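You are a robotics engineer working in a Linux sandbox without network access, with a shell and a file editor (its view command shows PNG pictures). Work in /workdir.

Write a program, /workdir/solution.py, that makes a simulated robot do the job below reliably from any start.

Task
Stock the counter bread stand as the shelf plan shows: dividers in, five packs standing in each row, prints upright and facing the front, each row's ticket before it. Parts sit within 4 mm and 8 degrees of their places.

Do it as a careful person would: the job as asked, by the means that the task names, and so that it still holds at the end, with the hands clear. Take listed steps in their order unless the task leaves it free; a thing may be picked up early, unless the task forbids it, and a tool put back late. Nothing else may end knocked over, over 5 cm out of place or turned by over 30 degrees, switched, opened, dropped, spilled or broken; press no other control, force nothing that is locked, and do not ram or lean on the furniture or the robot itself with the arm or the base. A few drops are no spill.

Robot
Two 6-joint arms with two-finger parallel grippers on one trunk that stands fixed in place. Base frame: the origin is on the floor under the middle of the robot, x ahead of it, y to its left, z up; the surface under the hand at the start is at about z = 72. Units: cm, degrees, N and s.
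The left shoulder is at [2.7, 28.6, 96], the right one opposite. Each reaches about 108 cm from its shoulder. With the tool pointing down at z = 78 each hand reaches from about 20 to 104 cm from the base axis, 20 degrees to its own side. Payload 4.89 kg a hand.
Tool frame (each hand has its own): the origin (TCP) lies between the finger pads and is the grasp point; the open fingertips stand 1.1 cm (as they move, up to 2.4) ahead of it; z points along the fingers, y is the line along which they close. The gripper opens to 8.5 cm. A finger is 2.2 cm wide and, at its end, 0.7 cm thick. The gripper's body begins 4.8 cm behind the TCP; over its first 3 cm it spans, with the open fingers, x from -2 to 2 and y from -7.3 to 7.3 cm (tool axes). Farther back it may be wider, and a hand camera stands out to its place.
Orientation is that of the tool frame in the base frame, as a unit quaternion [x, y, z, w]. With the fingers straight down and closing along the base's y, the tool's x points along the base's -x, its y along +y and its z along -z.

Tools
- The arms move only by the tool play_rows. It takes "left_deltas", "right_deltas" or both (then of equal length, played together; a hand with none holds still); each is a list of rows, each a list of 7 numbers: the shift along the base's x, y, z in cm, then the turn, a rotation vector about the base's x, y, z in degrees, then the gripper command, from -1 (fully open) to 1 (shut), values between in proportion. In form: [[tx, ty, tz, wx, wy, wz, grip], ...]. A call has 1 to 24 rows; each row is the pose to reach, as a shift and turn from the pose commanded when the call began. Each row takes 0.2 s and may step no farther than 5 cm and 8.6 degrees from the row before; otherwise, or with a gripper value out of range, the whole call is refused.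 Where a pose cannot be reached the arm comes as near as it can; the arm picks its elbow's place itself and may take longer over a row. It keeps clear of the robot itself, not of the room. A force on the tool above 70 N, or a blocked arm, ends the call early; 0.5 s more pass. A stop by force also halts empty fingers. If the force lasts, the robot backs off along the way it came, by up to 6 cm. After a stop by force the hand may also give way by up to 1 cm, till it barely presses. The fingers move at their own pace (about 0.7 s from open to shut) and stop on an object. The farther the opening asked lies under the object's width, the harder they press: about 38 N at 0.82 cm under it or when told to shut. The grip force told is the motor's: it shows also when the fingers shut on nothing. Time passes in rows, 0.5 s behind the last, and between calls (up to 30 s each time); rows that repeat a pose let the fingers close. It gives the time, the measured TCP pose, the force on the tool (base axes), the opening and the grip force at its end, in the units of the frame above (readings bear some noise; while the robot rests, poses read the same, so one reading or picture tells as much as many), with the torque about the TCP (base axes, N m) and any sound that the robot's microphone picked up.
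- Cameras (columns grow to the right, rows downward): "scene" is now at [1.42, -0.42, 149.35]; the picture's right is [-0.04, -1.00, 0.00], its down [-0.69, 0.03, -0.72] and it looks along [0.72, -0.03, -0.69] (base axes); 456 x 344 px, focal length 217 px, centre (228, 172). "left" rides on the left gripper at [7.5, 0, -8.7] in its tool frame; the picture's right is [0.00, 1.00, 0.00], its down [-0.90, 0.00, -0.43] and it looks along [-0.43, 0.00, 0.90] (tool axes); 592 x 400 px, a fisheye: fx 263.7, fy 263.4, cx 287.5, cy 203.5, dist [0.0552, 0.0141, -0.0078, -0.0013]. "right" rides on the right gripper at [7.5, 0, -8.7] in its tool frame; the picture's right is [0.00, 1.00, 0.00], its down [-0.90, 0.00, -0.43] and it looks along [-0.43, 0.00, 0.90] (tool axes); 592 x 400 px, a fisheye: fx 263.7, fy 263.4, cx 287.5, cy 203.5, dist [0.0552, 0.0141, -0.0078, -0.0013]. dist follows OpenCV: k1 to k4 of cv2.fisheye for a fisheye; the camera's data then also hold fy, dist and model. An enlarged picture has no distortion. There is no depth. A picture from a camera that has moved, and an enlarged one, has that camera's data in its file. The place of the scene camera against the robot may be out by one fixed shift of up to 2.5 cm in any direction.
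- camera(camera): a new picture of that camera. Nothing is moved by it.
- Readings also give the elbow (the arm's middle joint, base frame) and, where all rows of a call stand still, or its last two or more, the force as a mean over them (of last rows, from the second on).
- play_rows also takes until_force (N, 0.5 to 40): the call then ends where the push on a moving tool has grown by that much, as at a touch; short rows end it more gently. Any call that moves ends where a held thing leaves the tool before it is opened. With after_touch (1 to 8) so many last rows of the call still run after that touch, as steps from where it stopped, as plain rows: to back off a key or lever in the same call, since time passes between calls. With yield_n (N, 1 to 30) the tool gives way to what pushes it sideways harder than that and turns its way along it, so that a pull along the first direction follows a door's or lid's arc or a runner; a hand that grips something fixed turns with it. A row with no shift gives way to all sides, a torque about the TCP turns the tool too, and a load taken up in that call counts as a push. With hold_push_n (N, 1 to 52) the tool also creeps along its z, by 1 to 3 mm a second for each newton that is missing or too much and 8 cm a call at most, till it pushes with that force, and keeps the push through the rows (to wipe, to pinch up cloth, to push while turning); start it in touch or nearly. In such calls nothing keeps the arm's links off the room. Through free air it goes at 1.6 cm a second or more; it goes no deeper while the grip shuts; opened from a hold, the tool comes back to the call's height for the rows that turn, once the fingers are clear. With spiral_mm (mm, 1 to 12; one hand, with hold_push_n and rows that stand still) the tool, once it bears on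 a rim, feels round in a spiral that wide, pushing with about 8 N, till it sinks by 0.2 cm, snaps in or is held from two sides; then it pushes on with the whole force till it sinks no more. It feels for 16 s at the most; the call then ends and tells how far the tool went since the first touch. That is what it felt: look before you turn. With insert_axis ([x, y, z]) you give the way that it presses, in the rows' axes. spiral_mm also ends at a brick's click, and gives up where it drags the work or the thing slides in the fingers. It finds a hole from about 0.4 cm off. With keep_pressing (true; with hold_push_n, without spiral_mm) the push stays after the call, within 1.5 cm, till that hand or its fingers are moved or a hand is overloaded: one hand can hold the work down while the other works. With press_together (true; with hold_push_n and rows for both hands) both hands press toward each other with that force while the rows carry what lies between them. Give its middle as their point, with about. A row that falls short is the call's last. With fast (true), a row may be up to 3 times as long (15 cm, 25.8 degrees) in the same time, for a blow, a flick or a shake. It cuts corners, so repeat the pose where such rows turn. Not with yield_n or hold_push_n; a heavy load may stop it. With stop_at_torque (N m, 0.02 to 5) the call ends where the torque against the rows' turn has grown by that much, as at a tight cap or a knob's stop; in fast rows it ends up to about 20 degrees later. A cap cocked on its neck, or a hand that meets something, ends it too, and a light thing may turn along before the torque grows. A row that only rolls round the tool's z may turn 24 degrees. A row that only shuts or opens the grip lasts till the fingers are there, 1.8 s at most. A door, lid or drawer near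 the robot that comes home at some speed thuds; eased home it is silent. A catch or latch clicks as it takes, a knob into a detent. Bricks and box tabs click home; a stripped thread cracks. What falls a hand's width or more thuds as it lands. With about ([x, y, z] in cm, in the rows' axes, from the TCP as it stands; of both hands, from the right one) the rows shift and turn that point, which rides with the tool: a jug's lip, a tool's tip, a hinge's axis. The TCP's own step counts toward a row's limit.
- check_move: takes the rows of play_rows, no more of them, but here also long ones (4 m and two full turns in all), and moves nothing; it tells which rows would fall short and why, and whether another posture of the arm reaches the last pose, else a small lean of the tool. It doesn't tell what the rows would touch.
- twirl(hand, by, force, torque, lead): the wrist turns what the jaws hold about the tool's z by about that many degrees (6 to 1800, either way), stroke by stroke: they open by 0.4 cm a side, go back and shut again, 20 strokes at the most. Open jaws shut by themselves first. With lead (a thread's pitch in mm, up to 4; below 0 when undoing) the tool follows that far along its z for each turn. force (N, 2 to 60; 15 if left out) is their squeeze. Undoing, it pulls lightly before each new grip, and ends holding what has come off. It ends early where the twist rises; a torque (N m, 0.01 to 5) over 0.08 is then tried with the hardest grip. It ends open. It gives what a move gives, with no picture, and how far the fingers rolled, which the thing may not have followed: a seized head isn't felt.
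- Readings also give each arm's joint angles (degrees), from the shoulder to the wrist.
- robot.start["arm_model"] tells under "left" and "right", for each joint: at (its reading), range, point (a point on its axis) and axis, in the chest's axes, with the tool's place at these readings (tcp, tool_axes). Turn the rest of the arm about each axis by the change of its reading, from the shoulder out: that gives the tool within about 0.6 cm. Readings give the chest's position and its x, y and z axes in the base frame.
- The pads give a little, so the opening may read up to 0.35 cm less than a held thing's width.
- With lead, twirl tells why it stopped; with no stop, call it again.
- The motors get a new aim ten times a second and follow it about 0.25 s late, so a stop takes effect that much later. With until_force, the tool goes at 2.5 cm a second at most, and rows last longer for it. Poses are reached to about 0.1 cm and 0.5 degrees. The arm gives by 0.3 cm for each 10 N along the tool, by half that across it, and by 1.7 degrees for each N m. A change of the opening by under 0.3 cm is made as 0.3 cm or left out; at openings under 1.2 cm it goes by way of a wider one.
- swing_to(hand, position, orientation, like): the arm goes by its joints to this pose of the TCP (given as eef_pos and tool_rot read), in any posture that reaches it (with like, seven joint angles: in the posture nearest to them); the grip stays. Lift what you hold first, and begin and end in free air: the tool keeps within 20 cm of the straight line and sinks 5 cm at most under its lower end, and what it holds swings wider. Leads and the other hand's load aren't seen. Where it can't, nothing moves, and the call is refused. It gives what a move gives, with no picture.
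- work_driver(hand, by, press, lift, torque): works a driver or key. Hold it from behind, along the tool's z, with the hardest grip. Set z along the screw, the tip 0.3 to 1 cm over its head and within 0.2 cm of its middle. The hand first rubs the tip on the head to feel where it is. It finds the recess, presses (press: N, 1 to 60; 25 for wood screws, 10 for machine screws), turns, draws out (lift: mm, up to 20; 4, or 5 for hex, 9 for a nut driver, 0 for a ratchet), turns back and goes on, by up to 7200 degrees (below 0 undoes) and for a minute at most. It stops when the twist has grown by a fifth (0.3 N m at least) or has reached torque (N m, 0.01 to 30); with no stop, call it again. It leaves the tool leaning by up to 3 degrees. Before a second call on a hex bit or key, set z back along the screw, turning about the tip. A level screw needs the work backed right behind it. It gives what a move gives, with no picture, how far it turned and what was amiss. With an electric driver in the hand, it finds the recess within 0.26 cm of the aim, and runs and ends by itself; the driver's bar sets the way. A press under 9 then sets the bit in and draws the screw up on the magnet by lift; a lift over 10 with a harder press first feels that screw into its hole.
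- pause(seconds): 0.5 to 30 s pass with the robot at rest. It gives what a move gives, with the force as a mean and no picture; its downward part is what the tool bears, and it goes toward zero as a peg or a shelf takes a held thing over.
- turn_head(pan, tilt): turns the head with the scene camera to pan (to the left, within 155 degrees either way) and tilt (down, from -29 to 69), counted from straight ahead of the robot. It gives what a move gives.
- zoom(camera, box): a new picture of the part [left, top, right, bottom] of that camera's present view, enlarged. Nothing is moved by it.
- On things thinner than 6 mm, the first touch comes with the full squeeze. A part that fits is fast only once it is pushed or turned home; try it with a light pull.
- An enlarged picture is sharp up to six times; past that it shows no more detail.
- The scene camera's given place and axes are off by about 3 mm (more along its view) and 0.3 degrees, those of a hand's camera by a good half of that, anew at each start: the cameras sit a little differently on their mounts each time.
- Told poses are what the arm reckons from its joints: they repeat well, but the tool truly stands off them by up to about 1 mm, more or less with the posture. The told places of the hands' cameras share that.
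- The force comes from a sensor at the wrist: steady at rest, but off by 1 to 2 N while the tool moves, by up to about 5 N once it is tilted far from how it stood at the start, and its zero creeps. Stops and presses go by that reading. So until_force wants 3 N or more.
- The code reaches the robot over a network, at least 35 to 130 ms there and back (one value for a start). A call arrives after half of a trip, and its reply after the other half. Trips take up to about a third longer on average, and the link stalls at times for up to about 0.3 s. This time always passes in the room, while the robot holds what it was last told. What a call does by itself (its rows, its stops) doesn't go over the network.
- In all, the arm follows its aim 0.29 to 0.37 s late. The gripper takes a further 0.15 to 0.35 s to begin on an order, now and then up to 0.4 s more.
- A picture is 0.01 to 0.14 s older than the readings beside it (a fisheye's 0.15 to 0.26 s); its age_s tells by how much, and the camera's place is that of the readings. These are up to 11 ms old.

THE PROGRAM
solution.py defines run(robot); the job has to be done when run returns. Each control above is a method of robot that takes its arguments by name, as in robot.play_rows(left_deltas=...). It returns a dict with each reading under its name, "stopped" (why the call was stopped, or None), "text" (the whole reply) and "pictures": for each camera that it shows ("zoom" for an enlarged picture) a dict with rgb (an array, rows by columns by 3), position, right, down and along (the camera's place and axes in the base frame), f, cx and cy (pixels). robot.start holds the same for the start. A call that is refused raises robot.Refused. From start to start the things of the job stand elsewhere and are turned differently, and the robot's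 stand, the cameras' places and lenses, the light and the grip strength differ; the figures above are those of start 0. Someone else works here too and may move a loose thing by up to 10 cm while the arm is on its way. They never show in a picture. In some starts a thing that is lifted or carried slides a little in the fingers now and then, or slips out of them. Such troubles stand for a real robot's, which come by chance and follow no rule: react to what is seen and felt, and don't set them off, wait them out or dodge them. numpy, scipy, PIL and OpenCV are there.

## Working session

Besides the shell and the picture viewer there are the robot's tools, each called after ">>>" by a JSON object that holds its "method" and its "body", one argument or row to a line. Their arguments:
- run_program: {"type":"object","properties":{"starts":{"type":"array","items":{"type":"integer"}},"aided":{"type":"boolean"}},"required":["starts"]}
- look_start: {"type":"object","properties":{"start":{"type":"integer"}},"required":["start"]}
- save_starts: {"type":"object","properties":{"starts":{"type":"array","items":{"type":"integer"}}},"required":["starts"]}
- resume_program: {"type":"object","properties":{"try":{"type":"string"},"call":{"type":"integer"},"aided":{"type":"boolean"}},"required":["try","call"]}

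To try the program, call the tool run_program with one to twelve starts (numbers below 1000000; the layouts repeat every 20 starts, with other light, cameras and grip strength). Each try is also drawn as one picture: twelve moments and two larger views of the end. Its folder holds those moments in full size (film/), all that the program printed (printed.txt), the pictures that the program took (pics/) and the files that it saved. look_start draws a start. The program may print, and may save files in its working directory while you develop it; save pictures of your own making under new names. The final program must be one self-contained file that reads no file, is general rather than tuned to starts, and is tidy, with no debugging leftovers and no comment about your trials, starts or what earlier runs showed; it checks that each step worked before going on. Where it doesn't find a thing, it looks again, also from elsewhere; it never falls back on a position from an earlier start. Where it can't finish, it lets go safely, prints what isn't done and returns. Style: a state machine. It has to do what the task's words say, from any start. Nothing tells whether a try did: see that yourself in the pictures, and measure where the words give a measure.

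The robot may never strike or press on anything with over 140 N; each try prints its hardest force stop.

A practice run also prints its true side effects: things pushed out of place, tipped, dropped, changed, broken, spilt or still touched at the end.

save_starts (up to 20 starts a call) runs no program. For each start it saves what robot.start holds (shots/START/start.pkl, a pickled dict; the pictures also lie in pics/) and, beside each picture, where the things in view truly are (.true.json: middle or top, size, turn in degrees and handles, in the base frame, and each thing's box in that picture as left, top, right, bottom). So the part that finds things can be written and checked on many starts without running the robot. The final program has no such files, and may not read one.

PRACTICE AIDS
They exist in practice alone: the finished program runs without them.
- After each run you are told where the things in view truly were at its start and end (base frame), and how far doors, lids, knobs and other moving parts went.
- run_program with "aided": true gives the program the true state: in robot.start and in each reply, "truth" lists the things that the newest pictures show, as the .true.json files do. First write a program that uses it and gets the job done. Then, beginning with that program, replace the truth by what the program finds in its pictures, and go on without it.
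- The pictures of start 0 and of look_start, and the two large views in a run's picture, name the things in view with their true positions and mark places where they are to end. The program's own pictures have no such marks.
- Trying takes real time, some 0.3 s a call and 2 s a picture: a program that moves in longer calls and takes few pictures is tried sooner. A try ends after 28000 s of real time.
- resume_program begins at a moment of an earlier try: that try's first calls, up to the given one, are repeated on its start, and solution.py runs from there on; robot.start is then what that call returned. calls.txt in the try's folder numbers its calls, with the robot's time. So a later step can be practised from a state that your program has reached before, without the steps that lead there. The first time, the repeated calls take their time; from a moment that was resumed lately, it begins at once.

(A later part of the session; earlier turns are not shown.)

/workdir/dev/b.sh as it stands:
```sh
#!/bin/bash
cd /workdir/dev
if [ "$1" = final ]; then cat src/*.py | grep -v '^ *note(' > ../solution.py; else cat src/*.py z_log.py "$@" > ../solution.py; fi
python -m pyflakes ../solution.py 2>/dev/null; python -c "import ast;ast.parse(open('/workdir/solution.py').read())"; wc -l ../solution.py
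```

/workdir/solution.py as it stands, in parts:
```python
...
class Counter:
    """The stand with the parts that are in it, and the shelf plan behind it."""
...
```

```bash
cd /workdir/dev && cat src/c_vision.py
```

```text
# ---------------------------------------------------------------- finding shapes in pictures

class View:
    """An undistorted picture, its camera's pose, and the boxes (pose, low, high) that hide things in it."""

    def __init__(self, picture, white, correction, screens=()):
        self.pose = frame(picture["right"], picture["along"], picture["position"]) @ correction
        self.focal, self.centre = picture["f"], np.array([picture["cx"], picture["cy"]]) - 0.5
        self.colour = blurred(picture["rgb"] / white, 0.8)
        self.size = np.array(self.colour.shape[1::-1])
        self.screens = list(screens)
        self.tints, self.masks = {}, {}

    @property
    def eye(self):
        return self.pose[:3, 3]

    def project(self, points):
        local = (np.asarray(points) - self.eye) @ self.pose[:3, :3]
        return self.focal * local[..., :2] / np.maximum(local[..., 2:], 1.0) + self.centre

    def project_each(self, poses, points):
        """The pixels of a thing's points, in one row for each of its poses."""
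        local = (inverse(self.pose)[:3] @ poses).astype(np.float32)
        points = local[..., :3] @ points.T.astype(np.float32) + local[..., 3:]
        return self.focal * (points[:, :2] / points[:, 2:]).transpose(0, 2, 1) + self.centre

    def directions_from(self, poses):
        """The way to the camera in the axes of each pose."""
        return np.einsum("nij,ni->nj", poses[:, :3, :3], unit(self.eye - poses[:, :3, 3]))

    def onto(self, pixels, height):
        """Where the rays through the pixels meet a level plane."""
        rays = (np.asarray(pixels) - self.centre) / self.focal @ self.pose[:3, :2].T + self.pose[:3, 2]
        return self.eye + rays * (height - self.eye[2]) / np.minimum(rays[..., 2:], -1e-3)

    def shows(self, points, screens=()):
        pixels = self.project(points)
        shown = np.all((pixels > 3) & (pixels < self.size - 4), axis=1) & ((points - self.eye) @ self.pose[:3, 2] > 1)
        for pose, low, high in [*self.screens, *screens]:
            eye = apply(inverse(pose), self.eye)
            shares = (np.array([low, high]) - eye)[:, None] / (apply(inverse(pose), points) - eye + 1e-9)
            entry, leave = shares.min(0).max(1), shares.max(0).min(1)
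            shown &= (entry > np.minimum(leave, 1)) | (leave < 0)
        return shown

    def unhidden(self):
        """A picture that is white where no screen hides the counter."""
        grid = np.stack(np.meshgrid(*(np.arange(2, size, 4) for size in self.size)), axis=-1)
        shown = self.shows(self.onto(grid, TABLE_Z + 3).reshape(-1, 3)).reshape(grid.shape[:2])
        return cv2.resize(shown.astype(np.float32), self.size.tolist())

    def tint(self, paint):
        if paint not in self.tints:
            self.tints[paint] = tint(paint, self.colour)
        return self.tints[paint]

    def mask(self, paint):
        if paint not in self.masks:
            self.masks[paint] = np.clip(5 * self.tint(paint) - 2.5, 0, 1)
        return self.masks[paint]

    def painted(self, paint, points):
        """The share of the points that look painted."""
        return float(sample(self.mask(paint), self.project(points)[None]).mean())

    def draw(self, shape, pose):
        """The shape as a small black and white picture, and the pixel at its top left."""
        pixels = np.clip(self.project(apply(pose, shape.starts)), -self.size, 2 * self.size)
        corner = np.clip(pixels.min(0), 0, self.size).astype(int) - 6
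        canvas = np.zeros((np.clip(pixels.max(0), 0, self.size).astype(int) + 7 - corner)[::-1], np.uint8)
        for index in np.flatnonzero(shape.facing(apply(inverse(pose), self.eye))):
            cv2.fillConvexPoly(canvas, (16 * (pixels[shape.owners == index] - corner)).astype(np.int32), 1, shift=4)
        return canvas, corner

    def cover(self, things):
        """Which pixels lie on or next to the things, each a shape and its pose."""
        canvas = np.zeros(self.size[::-1], np.uint8)
        for drawn, corner in itertools.starmap(self.draw, things):
            canvas |= cv2.warpAffine(drawn, np.column_stack([np.eye(2), corner]), self.size.tolist())
        return cv2.dilate(canvas, np.ones((15, 15))) > 0

    def spots(self, paint, height, cell):
        """Places on the counter, one to a cell of that size, where the paint shows at that height."""
        points = self.onto(np.argwhere(self.mask(paint)[::2, ::2] > 0.5)[:, ::-1] * 2, height)
        points = points[on_counter(points)]
        points = points[self.shows(points)]
        _, cells, counts = np.unique(np.round(points[:, :2] / cell), axis=0, return_inverse=True, return_counts=True)
        return [points[cells.ravel() == index].mean(0) for index in np.argsort(-counts) if counts[index] >= 5]


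def on_counter(points):
    return (np.abs(points[..., 0] - 80) < 42) & (np.abs(points[..., 1]) < 80)


def blurred(image, blur):
    return cv2.GaussianBlur(image.astype(np.float32), (0, 0), blur)


def ramp(values, none, full):
    return np.clip((values - none) / (full - none), 0, 1)


def sample(image, pixels):
    return cv2.remap(image, pixels.astype(np.float32), None, cv2.INTER_LINEAR, borderMode=cv2.BORDER_REPLICATE)


class Outline:
    """Points on a shape's visible outline, each paired with the nearest edge of its paint in a view."""

    def __init__(self, shape, pose, view, reach, screens=()):
        starts, ends = shape.contour(apply(inverse(pose), view.eye))
        runs = view.project(apply(pose, ends)) - view.project(apply(pose, starts))
        counts = np.clip(np.round(np.linalg.norm(runs, axis=1) / 4), shape.points, 60).astype(int)
        edge = np.repeat(np.arange(len(counts)), counts)
        shares = (np.arange(len(edge)) - (np.cumsum(counts) - counts)[edge] + 0.5) / counts[edge]
        points = starts[edge] + shares[:, None] * (ends - starts)[edge]
        normals = unit(runs[edge, ::-1] * [-1, 1])
        pixels = view.project(apply(pose, points))
        canvas, corner = view.draw(shape, pose)
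        beside = np.clip(np.round(pixels + 2.2 * normals - corner), 0, np.array(canvas.shape[::-1]) - 1).astype(int)
        kept = view.shows(apply(pose, points), screens) & (canvas[beside[:, 1], beside[:, 0]] == 0)
        self.view, self.count = view, int(kept.sum())
        points, pixels, normals = points[kept], pixels[kept], normals[kept]
        offsets = self.edge_offsets(shape.paint, pixels, normals, reach) if self.count else np.zeros(0)
        found = np.isfinite(offsets)
        self.points, self.normals = points[found], normals[found]
        self.edges = pixels[found] + offsets[found, None] * self.normals

    def edge_offsets(self, paint, pixels, normals, reach):
        """How far out the paint ends at each pixel, or NaN."""
        steps = np.arange(-reach - 2, reach + 3)
        lines = pixels[:, None] + steps[:, None] * normals[:, None]
        colour, painted = sample(self.view.colour, lines), sample(self.view.tint(paint), lines)
        contrast = np.linalg.norm(colour[:, 2:] - colour[:, :-2], axis=2)
        drop = painted[:, :-4] - painted[:, 4:]
        before, peak, after = contrast[:, :-2], contrast[:, 1:-1], contrast[:, 2:]
        merit = np.where((drop > 0.3) & (peak >= before) & (peak > after) & (peak > 0.03),
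                         drop * np.sqrt(peak) / (1 + (steps[2:-2] / reach) ** 2), 0)
        best = np.arange(len(merit)), merit.argmax(1)
        between = 0.5 * (before - after)[best] / np.minimum((before - 2 * peak + after)[best], -1e-6)
        return np.where(merit[best] > 0, steps[2:-2][best[1]] + between, np.nan)

    def misses(self, pose):
        return np.sum((self.view.project(apply(pose, self.points)) - self.edges) * self.normals, axis=1)


Fit = collections.namedtuple("Fit", "pose share")
FAR = (24, 12, 6, 4)    # how many pixels away the rounds of a fit look for edges when the guess is rough


def fit(shapes, views, guess, spread, screens=(), reaches=(12, 8, 5, 3), hinge=0.0):
    """Lays a shape's outline on the edges in the views, and tells what share of it was found.

    spread says how far the guess may be off along and about its levelled axes, which lie at the hinge's height."""
    pivot = levelled(guess @ shift(z=hinge))
    rest, spread, offset = inverse(pivot) @ guess, np.maximum(spread, 1e-3), np.zeros(6)

    def misses(vector):
        return np.concatenate([outline.misses(pivot @ twist(vector) @ rest) for outline in outlines])

    for reach in reaches:
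        outlines = [Outline(shape, pivot @ twist(offset) @ rest, view, reach, screens)
                    for shape in shapes for view in views]
        for _ in range(3):
            miss = misses(offset)
            slopes = np.column_stack([(misses(offset + 0.01 * axis) - miss) / 0.01 for axis in np.eye(6)])
            weighted = slopes.T / ((reach / 3) ** 2 + miss ** 2) / 4
            offset -= np.linalg.solve(weighted @ slopes + np.diag(spread ** -2), weighted @ miss + offset / spread ** 2)
    found = np.sum(1 / (1 + (1.5 * misses(offset) / reaches[-1]) ** 4))
    return Fit(pivot @ twist(offset) @ rest, found / (sum(outline.count for outline in outlines) + 3))


def slide(shape, view, guess, radius):
    """Shifts a guess sideways, by up to the radius, to where the shape best covers its paint."""
    drawn, corner = view.draw(shape, guess)
    if drawn.sum() < 12:
        return Fit(guess, 0.0)
    rim = cv2.dilate(drawn, np.ones((9, 9), np.uint8)) - drawn
    stencil = (drawn / drawn.sum() - 0.7 * rim / max(rim.sum(), 1)).astype(np.float32)
    middle = apply(guess, shape.middles.mean(0))
    reach = int(radius * view.focal / np.linalg.norm(middle - view.eye)) + 1
    area = cv2.warpAffine(view.mask(shape.paint), np.column_stack([np.eye(2), reach - corner]),
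                          (drawn.shape[1] + 2 * reach, drawn.shape[0] + 2 * reach), flags=cv2.INTER_NEAREST)
    _, cover, _, where = cv2.minMaxLoc(cv2.matchTemplate(area, stencil, cv2.TM_CCORR))
    moved = view.onto(view.project(middle) + where - reach, middle[2])
    return Fit(shift(*(moved - middle)) @ guess, cover)


def best_first(fits):
    return sorted(fits, key=lambda found: -found.share)


def search(shapes, view, guesses, radius, spread, tries=12, plausible=lambda pose: True):
    """Fits the shapes from the most promising guesses; the best fit comes first."""
    chosen = []
    for pose, cover in best_first(slide(shapes[0], view, guess, radius) for guess in guesses):
        if cover < 0.25 or len(chosen) == tries:
            break
        if plausible(pose) and not any(near(pose, other, 1.0, 5) for other in chosen):
            chosen.append(pose)
    fits = (fit(shapes, [view], pose, spread) for pose in chosen)
    return best_first(found for found in fits if plausible(found.pose))


def headed_all_ways(spots, posture, step):
    """Guesses that put the origin of a posture at each spot."""
    return [shift(*spot) @ turn(z=angle) @ posture for spot in spots for angle in range(0, 360, step)]


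# ---------------------------------------------------------------- finding a part in any posture

class Skin:
    """The paints of a part on all its sides, as shapes."""

    def __init__(self, *shapes):
        self.shapes = shapes

    def evidence(self, view, known, blur):
        """For each shape, the log odds that a pixel shows its paint and not just anything in the view.

        Pixels that are hidden, or that a known part (skin, pose) accounts for, tell nothing."""
        tones = np.log(view.colour + 0.05) @ np.array([[1, 0, 0], [-1, 1, 1], [0, -1, 0]], np.float32)
        cell = np.array([0.03, 0.03, 0.1])
        cells = tuple(np.clip(tones / cell + 40, 0, 79).astype(int).transpose(2, 0, 1))
        counts = np.zeros((80, 80, 80))
        np.add.at(counts, cells, 1)
        usual = ndimage.gaussian_filter(counts, 1)[cells] / counts.sum() / cell.prod()
        shown, odds = view.unhidden(), []
        for paint in (shape.paint for shape in self.shapes):
            tone, spread = np.array(TONES[paint], np.float32)
            likely = sum(share * np.exp(-0.5 * np.sum(((tones - tone * (faded, faded, 1)) / spread) ** 2, axis=2))
                         for faded, share in ((1, 0.65), (0.7, 0.25), (0.45, 0.1))) / (2.5 * spread).prod()
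            taken = view.cover((shape, pose) for skin, pose in known for shape in skin.shapes if shape.paint == paint)
            odds.append(shown * np.minimum(np.log(0.2 + 0.8 * likely / usual), np.where(taken, 0, 3.5)))
        return [blurred(image, blur) for image in odds]

    def likeness(self, views, evidence, poses):
        """The evidence for each pose, added up over the visible area. Film shows only where it is edge-on."""
        total = np.zeros(len(poses))
        for view, images in zip(views, evidence):
            sight = view.directions_from(poses)
            for shape, image in zip(self.shapes, images):
                seen = sight @ shape.areas.T
                if shape.paint == "film":
                    seen = 0.35 * np.linalg.norm(shape.areas, axis=1) - np.abs(seen)
                total += np.sum(sample(image, view.project_each(poses, shape.middles)) * np.maximum(seen, 0), axis=1)
        return total / len(views)


class BlankSkin(Skin):
    """A white plate. Its outline is all that tells it from the white counter, so each of its sides has to show."""

    def __init__(self, half):
        super().__init__(Shape("white", cuboid(-half, half)))
        corners = half * [(-1, 0, -1), (1, 0, -1), (1, 0, 1), (-1, 0, 1)]
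        self.rim = np.linspace(corners, np.roll(corners, -1, 0), 12, axis=1)[:, 1:-1].reshape(-1, 3)
        self.inside = half * [(x, 0, z) for x in np.linspace(-0.9, 0.9, 8) for z in (-0.55, 0.55)]

    def evidence(self, view, known, blur):
        """How far from white each pixel is, and on sharp edges of white things the way to their inside."""
        level, around = blurred(view.colour.min(2), 0.7), np.ones((7, 7))
        slopes = np.dstack(np.gradient(level)[::-1])
        slope = np.linalg.norm(slopes, axis=2)
        edge = (ramp(cv2.morphologyEx(slope, cv2.MORPH_TOPHAT, around), 0.006, 0.012)
                * ramp(cv2.dilate(level, around), 0.62, 0.87) * slope / (cv2.dilate(slope, around) + 1e-6))
        white = ramp(np.ptp(view.colour, axis=2) / (level + 0.01), 0.24, 0.12) * ramp(level, 0.4, 0.6)
        shown, free = view.unhidden(), ~view.cover((self.shapes[0], pose) for skin, pose in known if skin is self)
        return (blurred(shown * (1 - white * free), blur),
                blurred(unit(slopes) * (shown * edge * free)[..., None] * np.hypot(blur, 1.5) / 2, blur))

    def likeness(self, views, evidence, poses):
        sides = stains = 0
        for view, (stained, edges) in zip(views, evidence):
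            pixels = view.project_each(poses, self.rim)
            inward = unit(pixels[:, ::10] - pixels[:, 9::10])[..., ::-1] * [1, -1]
            facing = np.clip(view.directions_from(poses)[:, 1:2] / 0.4, -1, 1)
            sides += np.sum(sample(edges, pixels).reshape(-1, 4, 10, 2).mean(2) * inward, axis=2) * facing / len(views)
            stains += sample(stained, view.project_each(poses, self.inside)).mean(1) / len(views)
        flat = ramp(poses[:, 2, 3] - TABLE_Z, 1.3, 0.3)
        return 100 * np.prod((np.maximum(sides, 0) + 0.05) ** [0.3, 0.2, 0.3, 0.2], axis=1) - 30 * stains + 3 * flat


def locate(skin, views, guesses, known=()):
    """The pose that the views speak for most, bred from the guesses; it is none of the known ones."""
    def rated(poses):
        places = poses[:, :3, 3]
        free = np.all([np.linalg.norm(places - pose[:3, 3], axis=1) > 3 for _, pose in known], axis=0)
        sunk = np.maximum(TABLE_Z - 0.2 - places[:, 2] - np.min(poses[:, 2, :3] @ surface.T, axis=1), 0)
        return np.where(free, skin.likeness(views, evidence, poses) - 20 * sunk, -100)

    chance, poses = np.random.default_rng(0), np.array(guesses)
    surface = np.concatenate([shape.middles for shape in skin.shapes])
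    steps = [0.6] * 3 + [55 / np.linalg.norm(np.cross(surface, axis), axis=1).max() for axis in np.eye(3)]
    for blur, stride, kept, brood in ((7, 1.0, 500, 12), (4, 0.6, 150, 16), (2.5, 0.3, 30, 30), (1.6, 0.1, 6, 100)):
        evidence = [skin.evidence(view, known, blur) for view in views]
        poses = poses[np.argsort(-rated(poses))]
        _, firsts = np.unique(np.round(poses[:, :3, [1, 3]] / (stride, 3 * stride)), axis=0, return_index=True)
        poses = poses[np.sort(firsts)[:kept]]
        for _ in range(7):
            changes = [np.eye(4), turn(x=180), turn(y=180), turn(z=180),
                       *map(twist, chance.normal(0, stride, (brood - 4, 6)) * steps)]
            offspring = poses[:, None] @ np.array(changes)
            scores = rated(offspring.reshape(-1, 4, 4)).reshape(len(poses), -1)
            poses = offspring[np.arange(len(poses)), scores.argmax(1)]
    return Fit(poses[scores.max(1).argmax()], scores.max())


def woodwork(views, spot):
    """Points in the low cartons and racks round a spot."""
    tops = filled(shift(*spot[:2], TABLE_Z + 2.2), (-13, -13, -0.1), (13, 13, 0.1))
    votes = 0
    for view in views:
        wooden = cv2.morphologyEx(view.tint("wood"), cv2.MORPH_CLOSE, np.ones((9, 9), np.uint8))
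        votes += np.where(sample(wooden, view.project(tops)[None])[0] > 0.3, 1, -1) * view.shows(tops)
    return np.concatenate([tops[votes > 0] - depth * UP for depth in (0, 0.5, 1, 1.5, 2)])


def strewn(spot, radius, count=30000):
    """Poses in all postures round a spot."""
    chance, poses = np.random.default_rng(0), np.tile(np.eye(4), (count, 1, 1))
    poses[:, :3, :3] = Rotation.from_quat(chance.normal(size=(count, 4))).as_matrix()
    poses[:, :2, 3] = spot[:2] + chance.normal(0, radius / 2, (count, 2))
    poses[:, 2, 3] = spot[2] + chance.uniform(-3, 6, count)
    return poses
```

```bash
cd /workdir/dev && ./b.sh final && awk 'length>120' ../solution.py | wc -l; grep -n 'note\|truth\|open(\|pickle\|print(' ../solution.py; python - <<'E'
import ast,re,collections
src=open('/workdir/solution.py').read();T=ast.parse(src)
# unused locals
for f in ast.walk(T):
    if isinstance(f,ast.FunctionDef):
        st={n.id for n in ast.walk(f) if isinstance(n,ast.Name) and isinstance(n.ctx,ast.Store)}
        ld={n.id for n in ast.walk(f) if isinstance(n,ast.Name) and isinstance(n.ctx,ast.Load)}
        args={a.arg for a in f.args.args}-{'self'}
        u=(st|args)-ld-{'_'}
        if u: print('unused in',f.name,u)
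words=collections.Counter(re.findall(r'\w+',src))
for n in ast.walk(T):
    if isinstance(n,(ast.FunctionDef,ast.ClassDef)) and words[n.name]<2: print('unused def',n.name)
    if isinstance(n,ast.Name) and isinstance(n.ctx,ast.Store) and words[n.id]<2: print('unused name',n.id)
    if isinstance(n,ast.Attribute) and isinstance(n.ctx,ast.Store) and words[n.attr]<2: print('unused attr',n.attr)
# undefined globals
import builtins
defined={n.name for n in ast.walk(T) if isinstance(n,(ast.FunctionDef,ast.ClassDef))}|{n.id for n in ast.walk(T) if isinstance(n,ast.Name) and isinstance(n.ctx,ast.Store)}|{a.arg for a in ast.walk(T) if isinstance(a,ast.arg)}|{(a.asname or a.name) for a in ast.walk(T) if isinstance(a,ast.alias)}|set(dir(builtins))|{'reason'}
print('undefined',{n.id for n in ast.walk(T) if isinstance(n,ast.Name)}-defined)
E
grep -n -i 'start [0-9]\|trial\|run [0-9]\|earlier\|debug' ../solution.py
```

```text
1968 ../solution.py
0
1454:                print(f"Trouble: {reason}.")
1459:        print(f"Not done: {', '.join(undone)}." if undone else "The stand is stocked.")
unused in stray_grips {'pose'}
unused in right_way_up {'views'}
unused in right_way_up {'views'}
undefined set()
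1443:        self.probe = np.eye(4)                        # a shift of the seat, found by touch or by trial
```

```bash
cd /workdir/dev && sed -i 's/found by touch or by trial/found by touch or by probing/' src/g_job.py && ./b.sh final && cp ../solution.py bak/final043.py && cp -r src bak/src043
```

```text
1968 ../solution.py
```

>>> {"method": "run_program", "body": {
  "starts": [86,87,88,89,90,91,92,93,94,95,123,124]
}}

```text
start 86: the program ran to its end; ended at 1097 s after 484 calls; force stops 0; side effects: none; picture: runs/043_start86/film.png
truly, at the start (base frame, cm): counter bread stand middle [72.2, -11.1, 76.0], turned -88.0 degrees; row divider middle [73.4, -54.4, 75.3], turned -71.0 degrees; row divider middle [74.6, -57.8, 75.3], turned -71.0 degrees; fresh soft roll pack middle [63.5, -38.8, 75.7], turned -90.0 degrees; fresh soft roll pack middle [68.7, -38.8, 75.7], turned -90.0 degrees; fresh soft roll pack middle [73.9, -38.8, 75.7], turned -90.0 degrees; fresh soft roll pack middle [79.1, -38.8, 75.7], turned -90.0 degrees; fresh soft roll pack middle [84.2, -38.8, 75.7], turned -91.0 degrees; soft roll ticket middle [92.9, -40.6, 75.0], turned -83.0 degrees; fresh milk roll pack middle [76.3, 36.0, 75.7], turned -102.0 degrees; fresh milk roll pack middle [81.4, 35.0, 75.7], turned -102.0 degrees; fresh milk roll pack middle [86.5, 34.0, 75.7], turned -101.0 degrees; fresh milk roll pack middle [91.6, 32.9, 75.7], turned -102.0 degrees; fresh milk roll pack middle [96.6, 32.0, 75.7], turned -102.0 degrees; milk roll ticket middle [91.1, -25.5, 75.0], turned -83.0 degrees; fresh bean roll pack middle [73.8, 23.7, 75.7], turned -102.0 degrees
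truly, at the end (base frame, cm): counter bread stand middle [72.2, -11.1, 76.0], turned -88.0 degrees; row divider middle [74.0, -4.7, 76.9], turned -88.0 degrees; row divider middle [74.4, -17.3, 76.9], turned -88.0 degrees; fresh soft roll pack middle [80.6, 1.8, 77.7], turned -88.0 degrees; fresh soft roll pack middle [77.0, 1.6, 77.7], turned -87.0 degrees; fresh soft roll pack middle [73.4, 1.5, 77.7], turned -87.0 degrees; fresh soft roll pack middle [69.8, 1.4, 77.7], turned -87.0 degrees; fresh soft roll pack middle [66.2, 1.3, 77.7], turned -86.0 degrees; soft roll ticket middle [59.6, 1.1, 75.0], turned -88.0 degrees; fresh milk roll pack middle [80.9, -10.7, 77.7], turned -87.0 degrees; fresh milk roll pack middle [77.3, -10.9, 77.7], turned -87.0 degrees; fresh milk roll pack middle [73.7, -11.0, 77.7], turned -87.0 degrees; fresh milk roll pack middle [70.1, -11.1, 77.7], turned -87.0 degrees; fresh milk roll pack middle [66.6, -11.2, 77.7], turned -87.0 degrees; milk roll ticket middle [60.0, -11.4, 75.0], turned -88.0 degrees; fresh bean roll pack middle [81.3, -23.4, 77.7], turned -88.0 degrees
The stand is stocked.

start 87: the program ran to its end; ended at 1729 s after 743 calls; force stops 0; side effects: row soft ticket on the floor; picture: runs/043_start87/film.png
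truly, at the start (base frame, cm): counter bread stand middle [70.8, -8.8, 76.0], turned -93.0 degrees; row divider middle [68.4, -53.5, 75.3], turned -70.0 degrees; row divider middle [69.6, -56.9, 75.3], turned -70.0 degrees; fresh soft roll pack middle [59.9, -40.7, 75.7], turned -88.0 degrees; fresh soft roll pack middle [65.1, -40.4, 75.7], turned -87.0 degrees; fresh soft roll pack middle [70.3, -40.1, 75.7], turned -87.0 degrees; fresh soft roll pack middle [75.5, -39.9, 75.7], turned -88.0 degrees; fresh soft roll pack middle [80.6, -39.6, 75.7], turned -88.0 degrees; soft roll ticket middle [88.4, -49.8, 75.0], turned -86.0 degrees; fresh milk roll pack middle [64.6, 37.5, 75.7], turned -98.0 degrees; fresh milk roll pack middle [69.7, 36.8, 75.7], turned -98.0 degrees; fresh milk roll pack middle [74.9, 36.1, 75.7], turned -98.0 degrees; fresh milk roll pack middle [80.0, 35.4, 75.7], turned -98.0 degrees; fresh milk roll pack middle [85.1, 34.8, 75.7], turned -99.0 degrees; milk roll ticket middle [87.3, -34.6, 75.0], turned -86.0 degrees; fresh bean roll pack middle [62.9, 25.1, 75.7], turned -98.0 degrees
truly, at the end (base frame, cm): counter bread stand middle [70.8, -8.8, 76.0], turned -93.0 degrees; row divider middle [72.3, -15.3, 76.9], turned -93.0 degrees; row divider middle [73.1, -2.7, 76.9], turned -93.0 degrees; fresh soft roll pack middle [80.2, 3.2, 77.7], turned -93.0 degrees; fresh soft roll pack middle [76.6, 3.3, 77.7], turned -93.0 degrees; fresh soft roll pack middle [73.0, 3.5, 77.7], turned -92.0 degrees; fresh soft roll pack middle [69.4, 3.8, 77.7], turned -93.0 degrees; fresh soft roll pack middle [65.8, 4.0, 77.7], turned -92.0 degrees; soft roll ticket middle [37.0, 27.2, 0.2], turned 122.0 degrees; fresh milk roll pack middle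 [79.5, -9.2, 77.7], turned -94.0 degrees; fresh milk roll pack middle [75.8, -9.3, 77.7], turned -92.0 degrees; fresh milk roll pack middle [72.2, -8.9, 77.7], turned -91.0 degrees; fresh milk roll pack middle [68.6, -8.6, 77.7], turned -91.0 degrees; fresh milk roll pack middle [65.0, -8.7, 77.7], turned -93.0 degrees; milk roll ticket middle [58.5, -8.2, 75.0], turned -93.0 degrees; fresh bean roll pack middle [78.8, -21.8, 77.7], turned -94.0 degrees
Trouble: a green ticket is not to be found.
Not done: green ticket.

start 88: the program ran to its end; ended at 1077 s after 475 calls; force stops 0; side effects: none; picture: runs/043_start88/film.png
truly, at the start (base frame, cm): counter bread stand middle [71.2, 1.5, 76.0], turned -87.0 degrees; row divider middle [72.1, -42.3, 75.3], turned -95.0 degrees; row divider middle [71.8, -45.8, 75.3], turned -95.0 degrees; fresh soft roll pack middle [59.4, -28.4, 75.7], turned -98.0 degrees; fresh soft roll pack middle [64.5, -29.0, 75.7], turned -97.0 degrees; fresh soft roll pack middle [69.7, -29.7, 75.7], turned -97.0 degrees; fresh soft roll pack middle [74.8, -30.3, 75.7], turned -98.0 degrees; fresh soft roll pack middle [79.9, -30.9, 75.7], turned -98.0 degrees; soft roll ticket middle [90.6, -35.7, 75.0], turned -89.0 degrees; fresh milk roll pack middle [62.7, 42.6, 75.7], turned -72.0 degrees; fresh milk roll pack middle [67.6, 44.2, 75.7], turned -72.0 degrees; fresh milk roll pack middle [72.5, 45.8, 75.7], turned -72.0 degrees; fresh milk roll pack middle [77.5, 47.5, 75.7], turned -72.0 degrees; fresh milk roll pack middle [82.3, 49.1, 75.7], turned -72.0 degrees; milk roll ticket middle [90.2, -20.5, 75.0], turned -89.0 degrees; fresh bean roll pack middle [66.6, 30.7, 75.7], turned -72.0 degrees
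truly, at the end (base frame, cm): counter bread stand middle [71.2, 1.5, 76.0], turned -87.0 degrees; row divider middle [72.7, 7.9, 76.9], turned -87.0 degrees; row divider middle [73.4, -4.7, 76.9], turned -87.0 degrees; fresh soft roll pack middle [79.1, 14.5, 77.7], turned -86.0 degrees; fresh soft roll pack middle [75.6, 14.4, 77.7], turned -86.0 degrees; fresh soft roll pack middle [72.0, 14.0, 77.7], turned -86.0 degrees; fresh soft roll pack middle [68.4, 13.9, 77.7], turned -86.0 degrees; fresh soft roll pack middle [64.8, 13.7, 77.7], turned -86.0 degrees; soft roll ticket middle [58.3, 13.4, 75.0], turned -87.0 degrees; fresh milk roll pack middle [79.8, 2.0, 77.7], turned -87.0 degrees; fresh milk roll pack middle [76.2, 1.8, 77.7], turned -85.0 degrees; fresh milk roll pack middle [72.6, 1.6, 77.7], turned -86.0 degrees; fresh milk roll pack middle [69.1, 1.3, 77.7], turned -86.0 degrees; fresh milk roll pack middle [65.4, 1.3, 77.7], turned -85.0 degrees; milk roll ticket middle [58.9, 0.8, 75.0], turned -87.0 degrees; fresh bean roll pack middle [80.6, -10.6, 77.7], turned -87.0 degrees
The stand is stocked.

start 89: the program ran to its end; ended at 1121 s after 484 calls; force stops 0; side effects: none; picture: runs/043_start89/film.png
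truly, at the start (base frame, cm): counter bread stand middle [71.9, -9.7, 76.0], turned -97.0 degrees; row divider middle [64.6, -49.4, 75.3], turned -100.0 degrees; row divider middle [63.9, -52.9, 75.3], turned -100.0 degrees; fresh soft roll pack middle [52.5, -39.0, 75.7], turned -91.0 degrees; fresh soft roll pack middle [57.7, -39.1, 75.7], turned -91.0 degrees; fresh soft roll pack middle [62.9, -39.2, 75.7], turned -91.0 degrees; fresh soft roll pack middle [68.1, -39.2, 75.7], turned -91.0 degrees; fresh soft roll pack middle [73.2, -39.3, 75.7], turned -92.0 degrees; soft roll ticket middle [92.3, -51.2, 75.0], turned -71.0 degrees; fresh milk roll pack middle [63.7, 32.5, 75.7], turned -81.0 degrees; fresh milk roll pack middle [68.8, 33.3, 75.7], turned -81.0 degrees; fresh milk roll pack middle [73.9, 34.1, 75.7], turned -81.0 degrees; fresh milk roll pack middle [79.1, 34.9, 75.7], turned -81.0 degrees; fresh milk roll pack middle [84.1, 35.8, 75.7], turned -82.0 degrees; milk roll ticket middle [87.3, -36.9, 75.0], turned -71.0 degrees; fresh bean roll pack middle [65.6, 20.1, 75.7], turned -81.0 degrees
truly, at the end (base frame, cm): counter bread stand middle [71.9, -9.7, 76.0], turned -97.0 degrees; row divider middle [74.6, -3.8, 76.9], turned -98.0 degrees; row divider middle [73.0, -16.2, 76.9], turned -98.0 degrees; fresh soft roll pack middle [82.2, 1.7, 77.7], turned -97.0 degrees; fresh soft roll pack middle [78.6, 2.1, 77.7], turned -96.0 degrees; fresh soft roll pack middle [75.0, 2.5, 77.7], turned -96.0 degrees; fresh soft roll pack middle [71.5, 2.9, 77.7], turned -96.0 degrees; fresh soft roll pack middle [67.9, 3.4, 77.7], turned -96.0 degrees; soft roll ticket middle [61.4, 4.4, 75.0], turned -98.0 degrees; fresh milk roll pack middle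 [80.5, -10.9, 77.7], turned -97.0 degrees; fresh milk roll pack middle [76.9, -10.5, 77.7], turned -96.0 degrees; fresh milk roll pack middle [73.4, -9.9, 77.7], turned -96.0 degrees; fresh milk roll pack middle [69.8, -9.4, 77.7], turned -97.0 degrees; fresh milk roll pack middle [66.2, -8.9, 77.7], turned -96.0 degrees; milk roll ticket middle [59.8, -8.2, 75.0], turned -98.0 degrees; fresh bean roll pack middle [78.9, -23.3, 77.7], turned -97.0 degrees
The stand is stocked.

start 90: the program ran to its end; ended at 1429 s after 625 calls; force stops 0; side effects: none; picture: runs/043_start90/film.png
truly, at the start (base frame, cm): counter bread stand middle [70.7, -14.0, 76.0], turned -96.0 degrees; row divider middle [66.7, -53.9, 75.3], turned -89.0 degrees; row divider middle [66.7, -57.5, 75.3], turned -89.0 degrees; fresh soft roll pack middle [53.5, -43.8, 75.7], turned -90.0 degrees; fresh soft roll pack middle [58.7, -43.8, 75.7], turned -90.0 degrees; fresh soft roll pack middle [63.9, -43.8, 75.7], turned -90.0 degrees; fresh soft roll pack middle [69.1, -43.8, 75.7], turned -90.0 degrees; fresh soft roll pack middle [74.2, -43.8, 75.7], turned -91.0 degrees; soft roll ticket middle [81.4, -58.9, 75.0], turned -93.0 degrees; fresh milk roll pack middle [60.1, 27.3, 75.7], turned -72.0 degrees; fresh milk roll pack middle [65.1, 28.9, 75.7], turned -72.0 degrees; fresh milk roll pack middle [70.0, 30.5, 75.7], turned -72.0 degrees; fresh milk roll pack middle [74.9, 32.1, 75.7], turned -72.0 degrees; fresh milk roll pack middle [79.8, 33.7, 75.7], turned -73.0 degrees; milk roll ticket middle [82.1, -43.7, 75.0], turned -93.0 degrees; fresh bean roll pack middle [64.0, 15.4, 75.7], turned -72.0 degrees
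truly, at the end (base frame, cm): counter bread stand middle [70.7, -14.0, 76.0], turned -96.0 degrees; row divider middle [73.3, -7.9, 76.9], turned -96.0 degrees; row divider middle [71.9, -20.4, 76.9], turned -96.0 degrees; fresh soft roll pack middle [80.7, -2.4, 77.7], turned -96.0 degrees; fresh soft roll pack middle [77.1, -2.1, 77.7], turned -96.0 degrees; fresh soft roll pack middle [73.6, -1.7, 77.7], turned -96.0 degrees; fresh soft roll pack middle [70.0, -1.2, 77.7], turned -95.0 degrees; fresh soft roll pack middle [66.4, -0.7, 77.7], turned -97.0 degrees; soft roll ticket middle [59.8, -0.1, 75.0], turned -96.0 degrees; fresh milk roll pack middle [79.3, -14.9, 77.7], turned -95.0 degrees; fresh milk roll pack middle [75.7, -14.5, 77.7], turned -95.0 degrees; fresh milk roll pack middle [72.1, -14.1, 77.7], turned -95.0 degrees; fresh milk roll pack middle [68.6, -13.7, 77.7], turned -95.0 degrees; fresh milk roll pack middle [65.0, -13.3, 77.7], turned -95.0 degrees; milk roll ticket middle [58.5, -12.6, 75.0], turned -96.0 degrees; fresh bean roll pack middle [77.9, -27.3, 77.7], turned -95.0 degrees
The stand is stocked.

start 91: the program ran to its end; ended at 1243 s after 555 calls; force stops 0; side effects: none; picture: runs/043_start91/film.png
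truly, at the start (base frame, cm): counter bread stand middle [70.8, -4.8, 76.0], turned -91.0 degrees; row divider middle [63.6, -45.7, 75.3], turned -85.0 degrees; row divider middle [63.9, -49.3, 75.3], turned -85.0 degrees; fresh soft roll pack middle [58.1, -34.0, 75.7], turned -90.0 degrees; fresh soft roll pack middle [63.3, -34.0, 75.7], turned -90.0 degrees; fresh soft roll pack middle [68.5, -34.0, 75.7], turned -90.0 degrees; fresh soft roll pack middle [73.7, -34.0, 75.7], turned -90.0 degrees; fresh soft roll pack middle [78.8, -33.9, 75.7], turned -91.0 degrees; soft roll ticket middle [89.3, -40.8, 75.0], turned -93.0 degrees; fresh milk roll pack middle [59.9, 38.4, 75.7], turned -73.0 degrees; fresh milk roll pack middle [64.9, 39.9, 75.7], turned -74.0 degrees; fresh milk roll pack middle [69.8, 41.4, 75.7], turned -73.0 degrees; fresh milk roll pack middle [74.8, 42.9, 75.7], turned -73.0 degrees; fresh milk roll pack middle [79.7, 44.4, 75.7], turned -74.0 degrees; milk roll ticket middle [90.1, -25.6, 75.0], turned -93.0 degrees; fresh bean roll pack middle [63.5, 26.4, 75.7], turned -73.0 degrees
truly, at the end (base frame, cm): counter bread stand middle [70.8, -4.8, 76.0], turned -91.0 degrees; row divider middle [72.9, 1.5, 76.9], turned -91.0 degrees; row divider middle [72.6, -11.1, 76.9], turned -91.0 degrees; fresh soft roll pack middle [79.8, 7.6, 77.7], turned -91.0 degrees; fresh soft roll pack middle [76.2, 7.7, 77.7], turned -91.0 degrees; fresh soft roll pack middle [72.7, 7.8, 77.7], turned -91.0 degrees; fresh soft roll pack middle [69.1, 7.9, 77.7], turned -91.0 degrees; fresh soft roll pack middle [65.5, 7.9, 77.7], turned -91.0 degrees; soft roll ticket middle [58.9, 8.2, 75.0], turned -91.0 degrees; fresh milk roll pack middle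 [79.5, -4.9, 77.7], turned -91.0 degrees; fresh milk roll pack middle [75.9, -4.8, 77.7], turned -90.0 degrees; fresh milk roll pack middle [72.3, -4.7, 77.7], turned -90.0 degrees; fresh milk roll pack middle [68.7, -4.5, 77.7], turned -90.0 degrees; fresh milk roll pack middle [65.1, -4.5, 77.7], turned -89.0 degrees; milk roll ticket middle [58.6, -4.4, 75.0], turned -92.0 degrees; fresh bean roll pack middle [79.3, -17.6, 77.7], turned -92.0 degrees
The stand is stocked.

start 92: the program ran to its end; ended at 1110 s after 480 calls; force stops 0; side effects: none; picture: runs/043_start92/film.png
truly, at the start (base frame, cm): counter bread stand middle [76.5, 1.0, 76.0], turned -90.0 degrees; row divider middle [71.3, -41.3, 75.3], turned -108.0 degrees; row divider middle [70.2, -44.8, 75.3], turned -108.0 degrees; fresh soft roll pack middle [58.0, -26.3, 75.7], turned -96.0 degrees; fresh soft roll pack middle [63.2, -26.9, 75.7], turned -96.0 degrees; fresh soft roll pack middle [68.4, -27.4, 75.7], turned -96.0 degrees; fresh soft roll pack middle [73.5, -27.9, 75.7], turned -96.0 degrees; fresh soft roll pack middle [78.6, -28.4, 75.7], turned -97.0 degrees; soft roll ticket middle [86.6, -42.1, 75.0], turned -96.0 degrees; fresh milk roll pack middle [65.0, 42.2, 75.7], turned -72.0 degrees; fresh milk roll pack middle [69.9, 43.8, 75.7], turned -72.0 degrees; fresh milk roll pack middle [74.9, 45.4, 75.7], turned -72.0 degrees; fresh milk roll pack middle [79.8, 47.1, 75.7], turned -72.0 degrees; fresh milk roll pack middle [84.6, 48.7, 75.7], turned -72.0 degrees; milk roll ticket middle [88.2, -27.0, 75.0], turned -96.0 degrees; fresh bean roll pack middle [68.9, 30.3, 75.7], turned -72.0 degrees
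truly, at the end (base frame, cm): counter bread stand middle [76.5, 1.0, 76.0], turned -90.0 degrees; row divider middle [78.4, 7.3, 76.9], turned -90.0 degrees; row divider middle [78.4, -5.3, 76.9], turned -90.0 degrees; fresh soft roll pack middle [85.1, 13.7, 77.7], turned -91.0 degrees; fresh soft roll pack middle [81.5, 13.6, 77.7], turned -90.0 degrees; fresh soft roll pack middle [77.9, 13.6, 77.7], turned -89.0 degrees; fresh soft roll pack middle [74.3, 13.6, 77.7], turned -89.0 degrees; fresh soft roll pack middle [70.7, 13.6, 77.7], turned -89.0 degrees; soft roll ticket middle [64.2, 13.6, 75.0], turned -90.0 degrees; fresh milk roll pack middle [85.2, 1.1, 77.7], turned -90.0 degrees; fresh milk roll pack middle [81.5, 1.1, 77.7], turned -89.0 degrees; fresh milk roll pack middle [77.9, 1.1, 77.7], turned -89.0 degrees; fresh milk roll pack middle [74.3, 1.1, 77.7], turned -88.0 degrees; fresh milk roll pack middle [70.6, 1.1, 77.7], turned -88.0 degrees; milk roll ticket middle [64.2, 1.0, 75.0], turned -90.0 degrees; fresh bean roll pack middle [85.2, -11.7, 77.7], turned -90.0 degrees
The stand is stocked.

start 93: the program ran to its end; ended at 1342 s after 585 calls; force stops 0; side effects: none; picture: runs/043_start93/film.png
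truly, at the start (base frame, cm): counter bread stand middle [73.4, 1.9, 76.0], turned -87.0 degrees; row divider middle [64.6, -39.7, 75.3], turned -93.0 degrees; row divider middle [64.4, -43.3, 75.3], turned -93.0 degrees; fresh soft roll pack middle [54.2, -29.6, 75.7], turned -86.0 degrees; fresh soft roll pack middle [59.4, -29.2, 75.7], turned -86.0 degrees; fresh soft roll pack middle [64.6, -28.8, 75.7], turned -86.0 degrees; fresh soft roll pack middle [69.8, -28.4, 75.7], turned -86.0 degrees; fresh soft roll pack middle [74.9, -27.9, 75.7], turned -86.0 degrees; soft roll ticket middle [83.7, -45.1, 75.0], turned -98.0 degrees; fresh milk roll pack middle [61.1, 46.8, 75.7], turned -94.0 degrees; fresh milk roll pack middle [66.3, 46.5, 75.7], turned -94.0 degrees; fresh milk roll pack middle [71.5, 46.2, 75.7], turned -94.0 degrees; fresh milk roll pack middle [76.7, 45.9, 75.7], turned -94.0 degrees; fresh milk roll pack middle [81.8, 45.6, 75.7], turned -94.0 degrees; milk roll ticket middle [85.8, -30.1, 75.0], turned -98.0 degrees; fresh bean roll pack middle [60.4, 34.3, 75.7], turned -94.0 degrees
truly, at the end (base frame, cm): counter bread stand middle [73.4, 1.9, 76.0], turned -87.0 degrees; row divider middle [74.9, 8.3, 76.9], turned -87.0 degrees; row divider middle [75.6, -4.3, 76.9], turned -87.0 degrees; fresh soft roll pack middle [81.3, 15.0, 77.7], turned -87.0 degrees; fresh soft roll pack middle [77.7, 14.7, 77.7], turned -85.0 degrees; fresh soft roll pack middle [74.1, 14.6, 77.7], turned -86.0 degrees; fresh soft roll pack middle [70.5, 14.3, 77.7], turned -85.0 degrees; fresh soft roll pack middle [66.9, 14.1, 77.7], turned -85.0 degrees; soft roll ticket middle [60.4, 13.7, 75.0], turned -86.0 degrees; fresh milk roll pack middle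 [82.1, 2.5, 77.7], turned -87.0 degrees; fresh milk roll pack middle [78.5, 2.2, 77.7], turned -87.0 degrees; fresh milk roll pack middle [74.9, 1.9, 77.7], turned -86.0 degrees; fresh milk roll pack middle [71.3, 1.8, 77.7], turned -87.0 degrees; fresh milk roll pack middle [67.7, 1.6, 77.7], turned -86.0 degrees; milk roll ticket middle [61.1, 1.2, 75.0], turned -87.0 degrees; fresh bean roll pack middle [82.7, -10.2, 77.7], turned -88.0 degrees
The stand is stocked.

start 94: the program ran to its end; ended at 1099 s after 484 calls; force stops 0; side effects: none; picture: runs/043_start94/film.png
truly, at the start (base frame, cm): counter bread stand middle [72.4, 1.1, 76.0], turned -95.0 degrees; row divider middle [73.6, -42.5, 75.3], turned -73.0 degrees; row divider middle [74.7, -46.0, 75.3], turned -73.0 degrees; fresh soft roll pack middle [60.9, -29.8, 75.7], turned -91.0 degrees; fresh soft roll pack middle [66.1, -29.9, 75.7], turned -91.0 degrees; fresh soft roll pack middle [71.3, -29.9, 75.7], turned -91.0 degrees; fresh soft roll pack middle [76.5, -29.9, 75.7], turned -91.0 degrees; fresh soft roll pack middle [81.6, -29.9, 75.7], turned -91.0 degrees; soft roll ticket middle [96.0, -43.7, 75.0], turned -99.0 degrees; fresh milk roll pack middle [74.5, 47.6, 75.7], turned -108.0 degrees; fresh milk roll pack middle [79.4, 46.0, 75.7], turned -108.0 degrees; fresh milk roll pack middle [84.4, 44.4, 75.7], turned -108.0 degrees; fresh milk roll pack middle [89.3, 42.9, 75.7], turned -108.0 degrees; fresh milk roll pack middle [94.2, 41.3, 75.7], turned -108.0 degrees; milk roll ticket middle [98.5, -28.7, 75.0], turned -99.0 degrees; fresh bean roll pack middle [70.7, 35.6, 75.7], turned -108.0 degrees
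truly, at the end (base frame, cm): counter bread stand middle [72.4, 1.1, 76.0], turned -95.0 degrees; row divider middle [74.9, 7.2, 76.9], turned -95.0 degrees; row divider middle [73.8, -5.4, 76.9], turned -95.0 degrees; fresh soft roll pack middle [82.2, 12.8, 77.7], turned -95.0 degrees; fresh soft roll pack middle [78.6, 13.1, 77.7], turned -95.0 degrees; fresh soft roll pack middle [75.0, 13.5, 77.7], turned -94.0 degrees; fresh soft roll pack middle [71.5, 13.8, 77.7], turned -94.0 degrees; fresh soft roll pack middle [67.9, 14.0, 77.7], turned -94.0 degrees; soft roll ticket middle [61.3, 14.7, 75.0], turned -95.0 degrees; fresh milk roll pack middle [81.0, 0.3, 77.7], turned -94.0 degrees; fresh milk roll pack middle [77.5, 0.6, 77.7], turned -94.0 degrees; fresh milk roll pack middle [73.9, 0.9, 77.7], turned -93.0 degrees; fresh milk roll pack middle [70.3, 1.4, 77.7], turned -93.0 degrees; fresh milk roll pack middle [66.7, 1.7, 77.7], turned -93.0 degrees; milk roll ticket middle [60.2, 2.1, 75.0], turned -95.0 degrees; fresh bean roll pack middle [80.0, -12.2, 77.7], turned -96.0 degrees
The stand is stocked.

start 95: the program ran to its end; ended at 1123 s after 498 calls; force stops 0; side effects: none; picture: runs/043_start95/film.png
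truly, at the start (base frame, cm): counter bread stand middle [75.9, 1.5, 76.0], turned -93.0 degrees; row divider middle [67.8, -40.7, 75.3], turned -79.0 degrees; row divider middle [68.5, -44.3, 75.3], turned -79.0 degrees; fresh soft roll pack middle [62.0, -29.9, 75.7], turned -88.0 degrees; fresh soft roll pack middle [67.1, -29.7, 75.7], turned -88.0 degrees; fresh soft roll pack middle [72.3, -29.5, 75.7], turned -88.0 degrees; fresh soft roll pack middle [77.5, -29.2, 75.7], turned -88.0 degrees; fresh soft roll pack middle [82.6, -29.0, 75.7], turned -88.0 degrees; soft roll ticket middle [94.6, -45.2, 75.0], turned -74.0 degrees; fresh milk roll pack middle [74.3, 48.6, 75.7], turned -109.0 degrees; fresh milk roll pack middle [79.2, 46.9, 75.7], turned -109.0 degrees; fresh milk roll pack middle [84.1, 45.2, 75.7], turned -109.0 degrees; fresh milk roll pack middle [89.0, 43.5, 75.7], turned -109.0 degrees; fresh milk roll pack middle [93.9, 41.9, 75.7], turned -110.0 degrees; milk roll ticket middle [90.3, -30.6, 75.0], turned -74.0 degrees; fresh bean roll pack middle [70.2, 36.7, 75.7], turned -109.0 degrees
truly, at the end (base frame, cm): counter bread stand middle [75.9, 1.5, 76.0], turned -93.0 degrees; row divider middle [78.2, 7.6, 76.9], turned -93.0 degrees; row divider middle [77.5, -4.9, 76.9], turned -93.0 degrees; fresh soft roll pack middle [85.3, 13.5, 77.7], turned -93.0 degrees; fresh soft roll pack middle [81.7, 13.7, 77.7], turned -93.0 degrees; fresh soft roll pack middle [78.1, 13.8, 77.7], turned -92.0 degrees; fresh soft roll pack middle [74.5, 14.1, 77.7], turned -92.0 degrees; fresh soft roll pack middle [70.9, 14.2, 77.7], turned -92.0 degrees; soft roll ticket middle [64.4, 14.7, 75.0], turned -94.0 degrees; fresh milk roll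 pack middle [84.7, 1.0, 77.7], turned -94.0 degrees; fresh milk roll pack middle [81.1, 1.3, 77.7], turned -92.0 degrees; fresh milk roll pack middle [77.5, 1.4, 77.7], turned -92.0 degrees; fresh milk roll pack middle [73.9, 1.8, 77.7], turned -92.0 degrees; fresh milk roll pack middle [70.3, 1.9, 77.7], turned -91.0 degrees; milk roll ticket middle [63.7, 2.1, 75.0], turned -93.0 degrees; fresh bean roll pack middle [83.9, -11.7, 77.7], turned -93.0 degrees
The stand is stocked.

start 123: the program ran to its end; ended at 1674 s after 688 calls; force stops 0; side effects: none; picture: runs/043_start123/film.png
truly, at the start (base frame, cm): counter bread stand middle [82.2, 1.1, 76.0], turned 170.0 degrees; row divider middle [79.6, -39.8, 75.3], turned -81.0 degrees; row divider middle [80.2, -43.4, 75.3], turned -81.0 degrees; fresh soft roll pack middle [67.1, -25.4, 75.7], turned -87.0 degrees; fresh soft roll pack middle [72.3, -25.1, 75.7], turned -87.0 degrees; fresh soft roll pack middle [77.5, -24.7, 75.7], turned -87.0 degrees; fresh soft roll pack middle [82.6, -24.4, 75.7], turned -87.0 degrees; fresh soft roll pack middle [87.7, -24.1, 75.7], turned -87.0 degrees; soft roll ticket middle [98.0, -35.4, 75.0], turned -123.0 degrees; fresh milk roll pack middle [73.0, 43.1, 75.7], turned -91.0 degrees; fresh milk roll pack middle [78.2, 43.0, 75.7], turned -92.0 degrees; fresh milk roll pack middle [83.4, 42.9, 75.7], turned -91.0 degrees; fresh milk roll pack middle [88.6, 42.8, 75.7], turned -91.0 degrees; fresh milk roll pack middle [93.7, 42.7, 75.7], turned -92.0 degrees; milk roll ticket middle [106.3, -22.6, 75.0], turned -123.0 degrees; fresh bean roll pack middle [72.7, 30.6, 75.7], turned -91.0 degrees
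truly, at the end (base frame, cm): counter bread stand middle [82.2, 1.1, 76.0], turned 170.0 degrees; row divider middle [88.1, -1.8, 76.9], turned -10.0 degrees; row divider middle [75.7, 0.3, 76.9], turned 170.0 degrees; fresh soft roll pack middle [93.2, -9.7, 77.7], turned 170.0 degrees; fresh soft roll pack middle [93.7, -6.1, 77.7], turned 170.0 degrees; fresh soft roll pack middle [94.5, -2.6, 77.7], turned 169.0 degrees; fresh soft roll pack middle [95.0, 0.9, 77.7], turned 169.0 degrees; fresh soft roll pack middle [95.7, 4.4, 77.7], turned 169.0 degrees; soft roll ticket middle [96.7, 11.1, 75.0], turned 170.0 degrees; fresh milk roll pack middle [80.8, -7.4, 77.7], turned 171.0 degrees; fresh milk roll pack middle [81.4, -3.9, 77.7], turned 171.0 degrees; fresh milk roll pack middle [82.1, -0.3, 77.7], turned 171.0 degrees; fresh milk roll pack middle [82.7, 3.3, 77.7], turned 172.0 degrees; fresh milk roll pack middle [83.2, 6.9, 77.7], turned 172.0 degrees; milk roll ticket middle [84.3, 13.2, 75.0], turned 170.0 degrees; fresh bean roll pack middle [68.5, -5.4, 77.7], turned 170.0 degrees
The stand is stocked.

start 124: the program ran to its end; ended at 1344 s after 574 calls; force stops 0; side effects: none; picture: runs/043_start124/film.png
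truly, at the start (base frame, cm): counter bread stand middle [78.3, -0.5, 76.0], turned -171.0 degrees; row divider middle [71.1, -39.1, 75.3], turned -118.0 degrees; row divider middle [69.4, -42.3, 75.3], turned -118.0 degrees; fresh soft roll pack middle [60.6, -24.9, 75.7], turned -90.0 degrees; fresh soft roll pack middle [65.8, -24.8, 75.7], turned -90.0 degrees; fresh soft roll pack middle [71.0, -24.7, 75.7], turned -90.0 degrees; fresh soft roll pack middle [76.2, -24.7, 75.7], turned -90.0 degrees; fresh soft roll pack middle [81.3, -24.6, 75.7], turned -90.0 degrees; soft roll ticket middle [95.4, -38.7, 75.0], turned -86.0 degrees; fresh milk roll pack middle [71.6, 41.9, 75.7], turned -82.0 degrees; fresh milk roll pack middle [76.8, 42.7, 75.7], turned -82.0 degrees; fresh milk roll pack middle [81.9, 43.4, 75.7], turned -82.0 degrees; fresh milk roll pack middle [87.0, 44.2, 75.7], turned -82.0 degrees; fresh milk roll pack middle [92.1, 44.9, 75.7], turned -83.0 degrees; milk roll ticket middle [94.3, -23.6, 75.0], turned -86.0 degrees; fresh bean roll pack middle [73.4, 29.5, 75.7], turned -82.0 degrees
truly, at the end (base frame, cm): counter bread stand middle [78.3, -0.5, 76.0], turned -171.0 degrees; row divider middle [84.8, -1.3, 76.9], turned -171.0 degrees; row divider middle [72.4, -3.3, 76.9], turned -171.0 degrees; fresh soft roll pack middle [92.2, -7.0, 77.7], turned -170.0 degrees; fresh soft roll pack middle [91.7, -3.5, 77.7], turned -170.0 degrees; fresh soft roll pack middle [91.0, 0.1, 77.7], turned -170.0 degrees; fresh soft roll pack middle [90.4, 3.6, 77.7], turned -171.0 degrees; fresh soft roll pack middle [89.9, 7.2, 77.7], turned -171.0 degrees; soft roll ticket middle [88.9, 13.6, 75.0], turned -171.0 degrees; fresh milk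 roll pack middle [79.6, -9.1, 77.7], turned -171.0 degrees; fresh milk roll pack middle [79.1, -5.5, 77.7], turned -170.0 degrees; fresh milk roll pack middle [78.5, -1.9, 77.7], turned -170.0 degrees; fresh milk roll pack middle [78.1, 1.7, 77.7], turned -169.0 degrees; fresh milk roll pack middle [77.5, 5.2, 77.7], turned -169.0 degrees; milk roll ticket middle [76.4, 11.6, 75.0], turned -171.0 degrees; fresh bean roll pack middle [67.3, -11.1, 77.7], turned -172.0 degrees
The stand is stocked.
```

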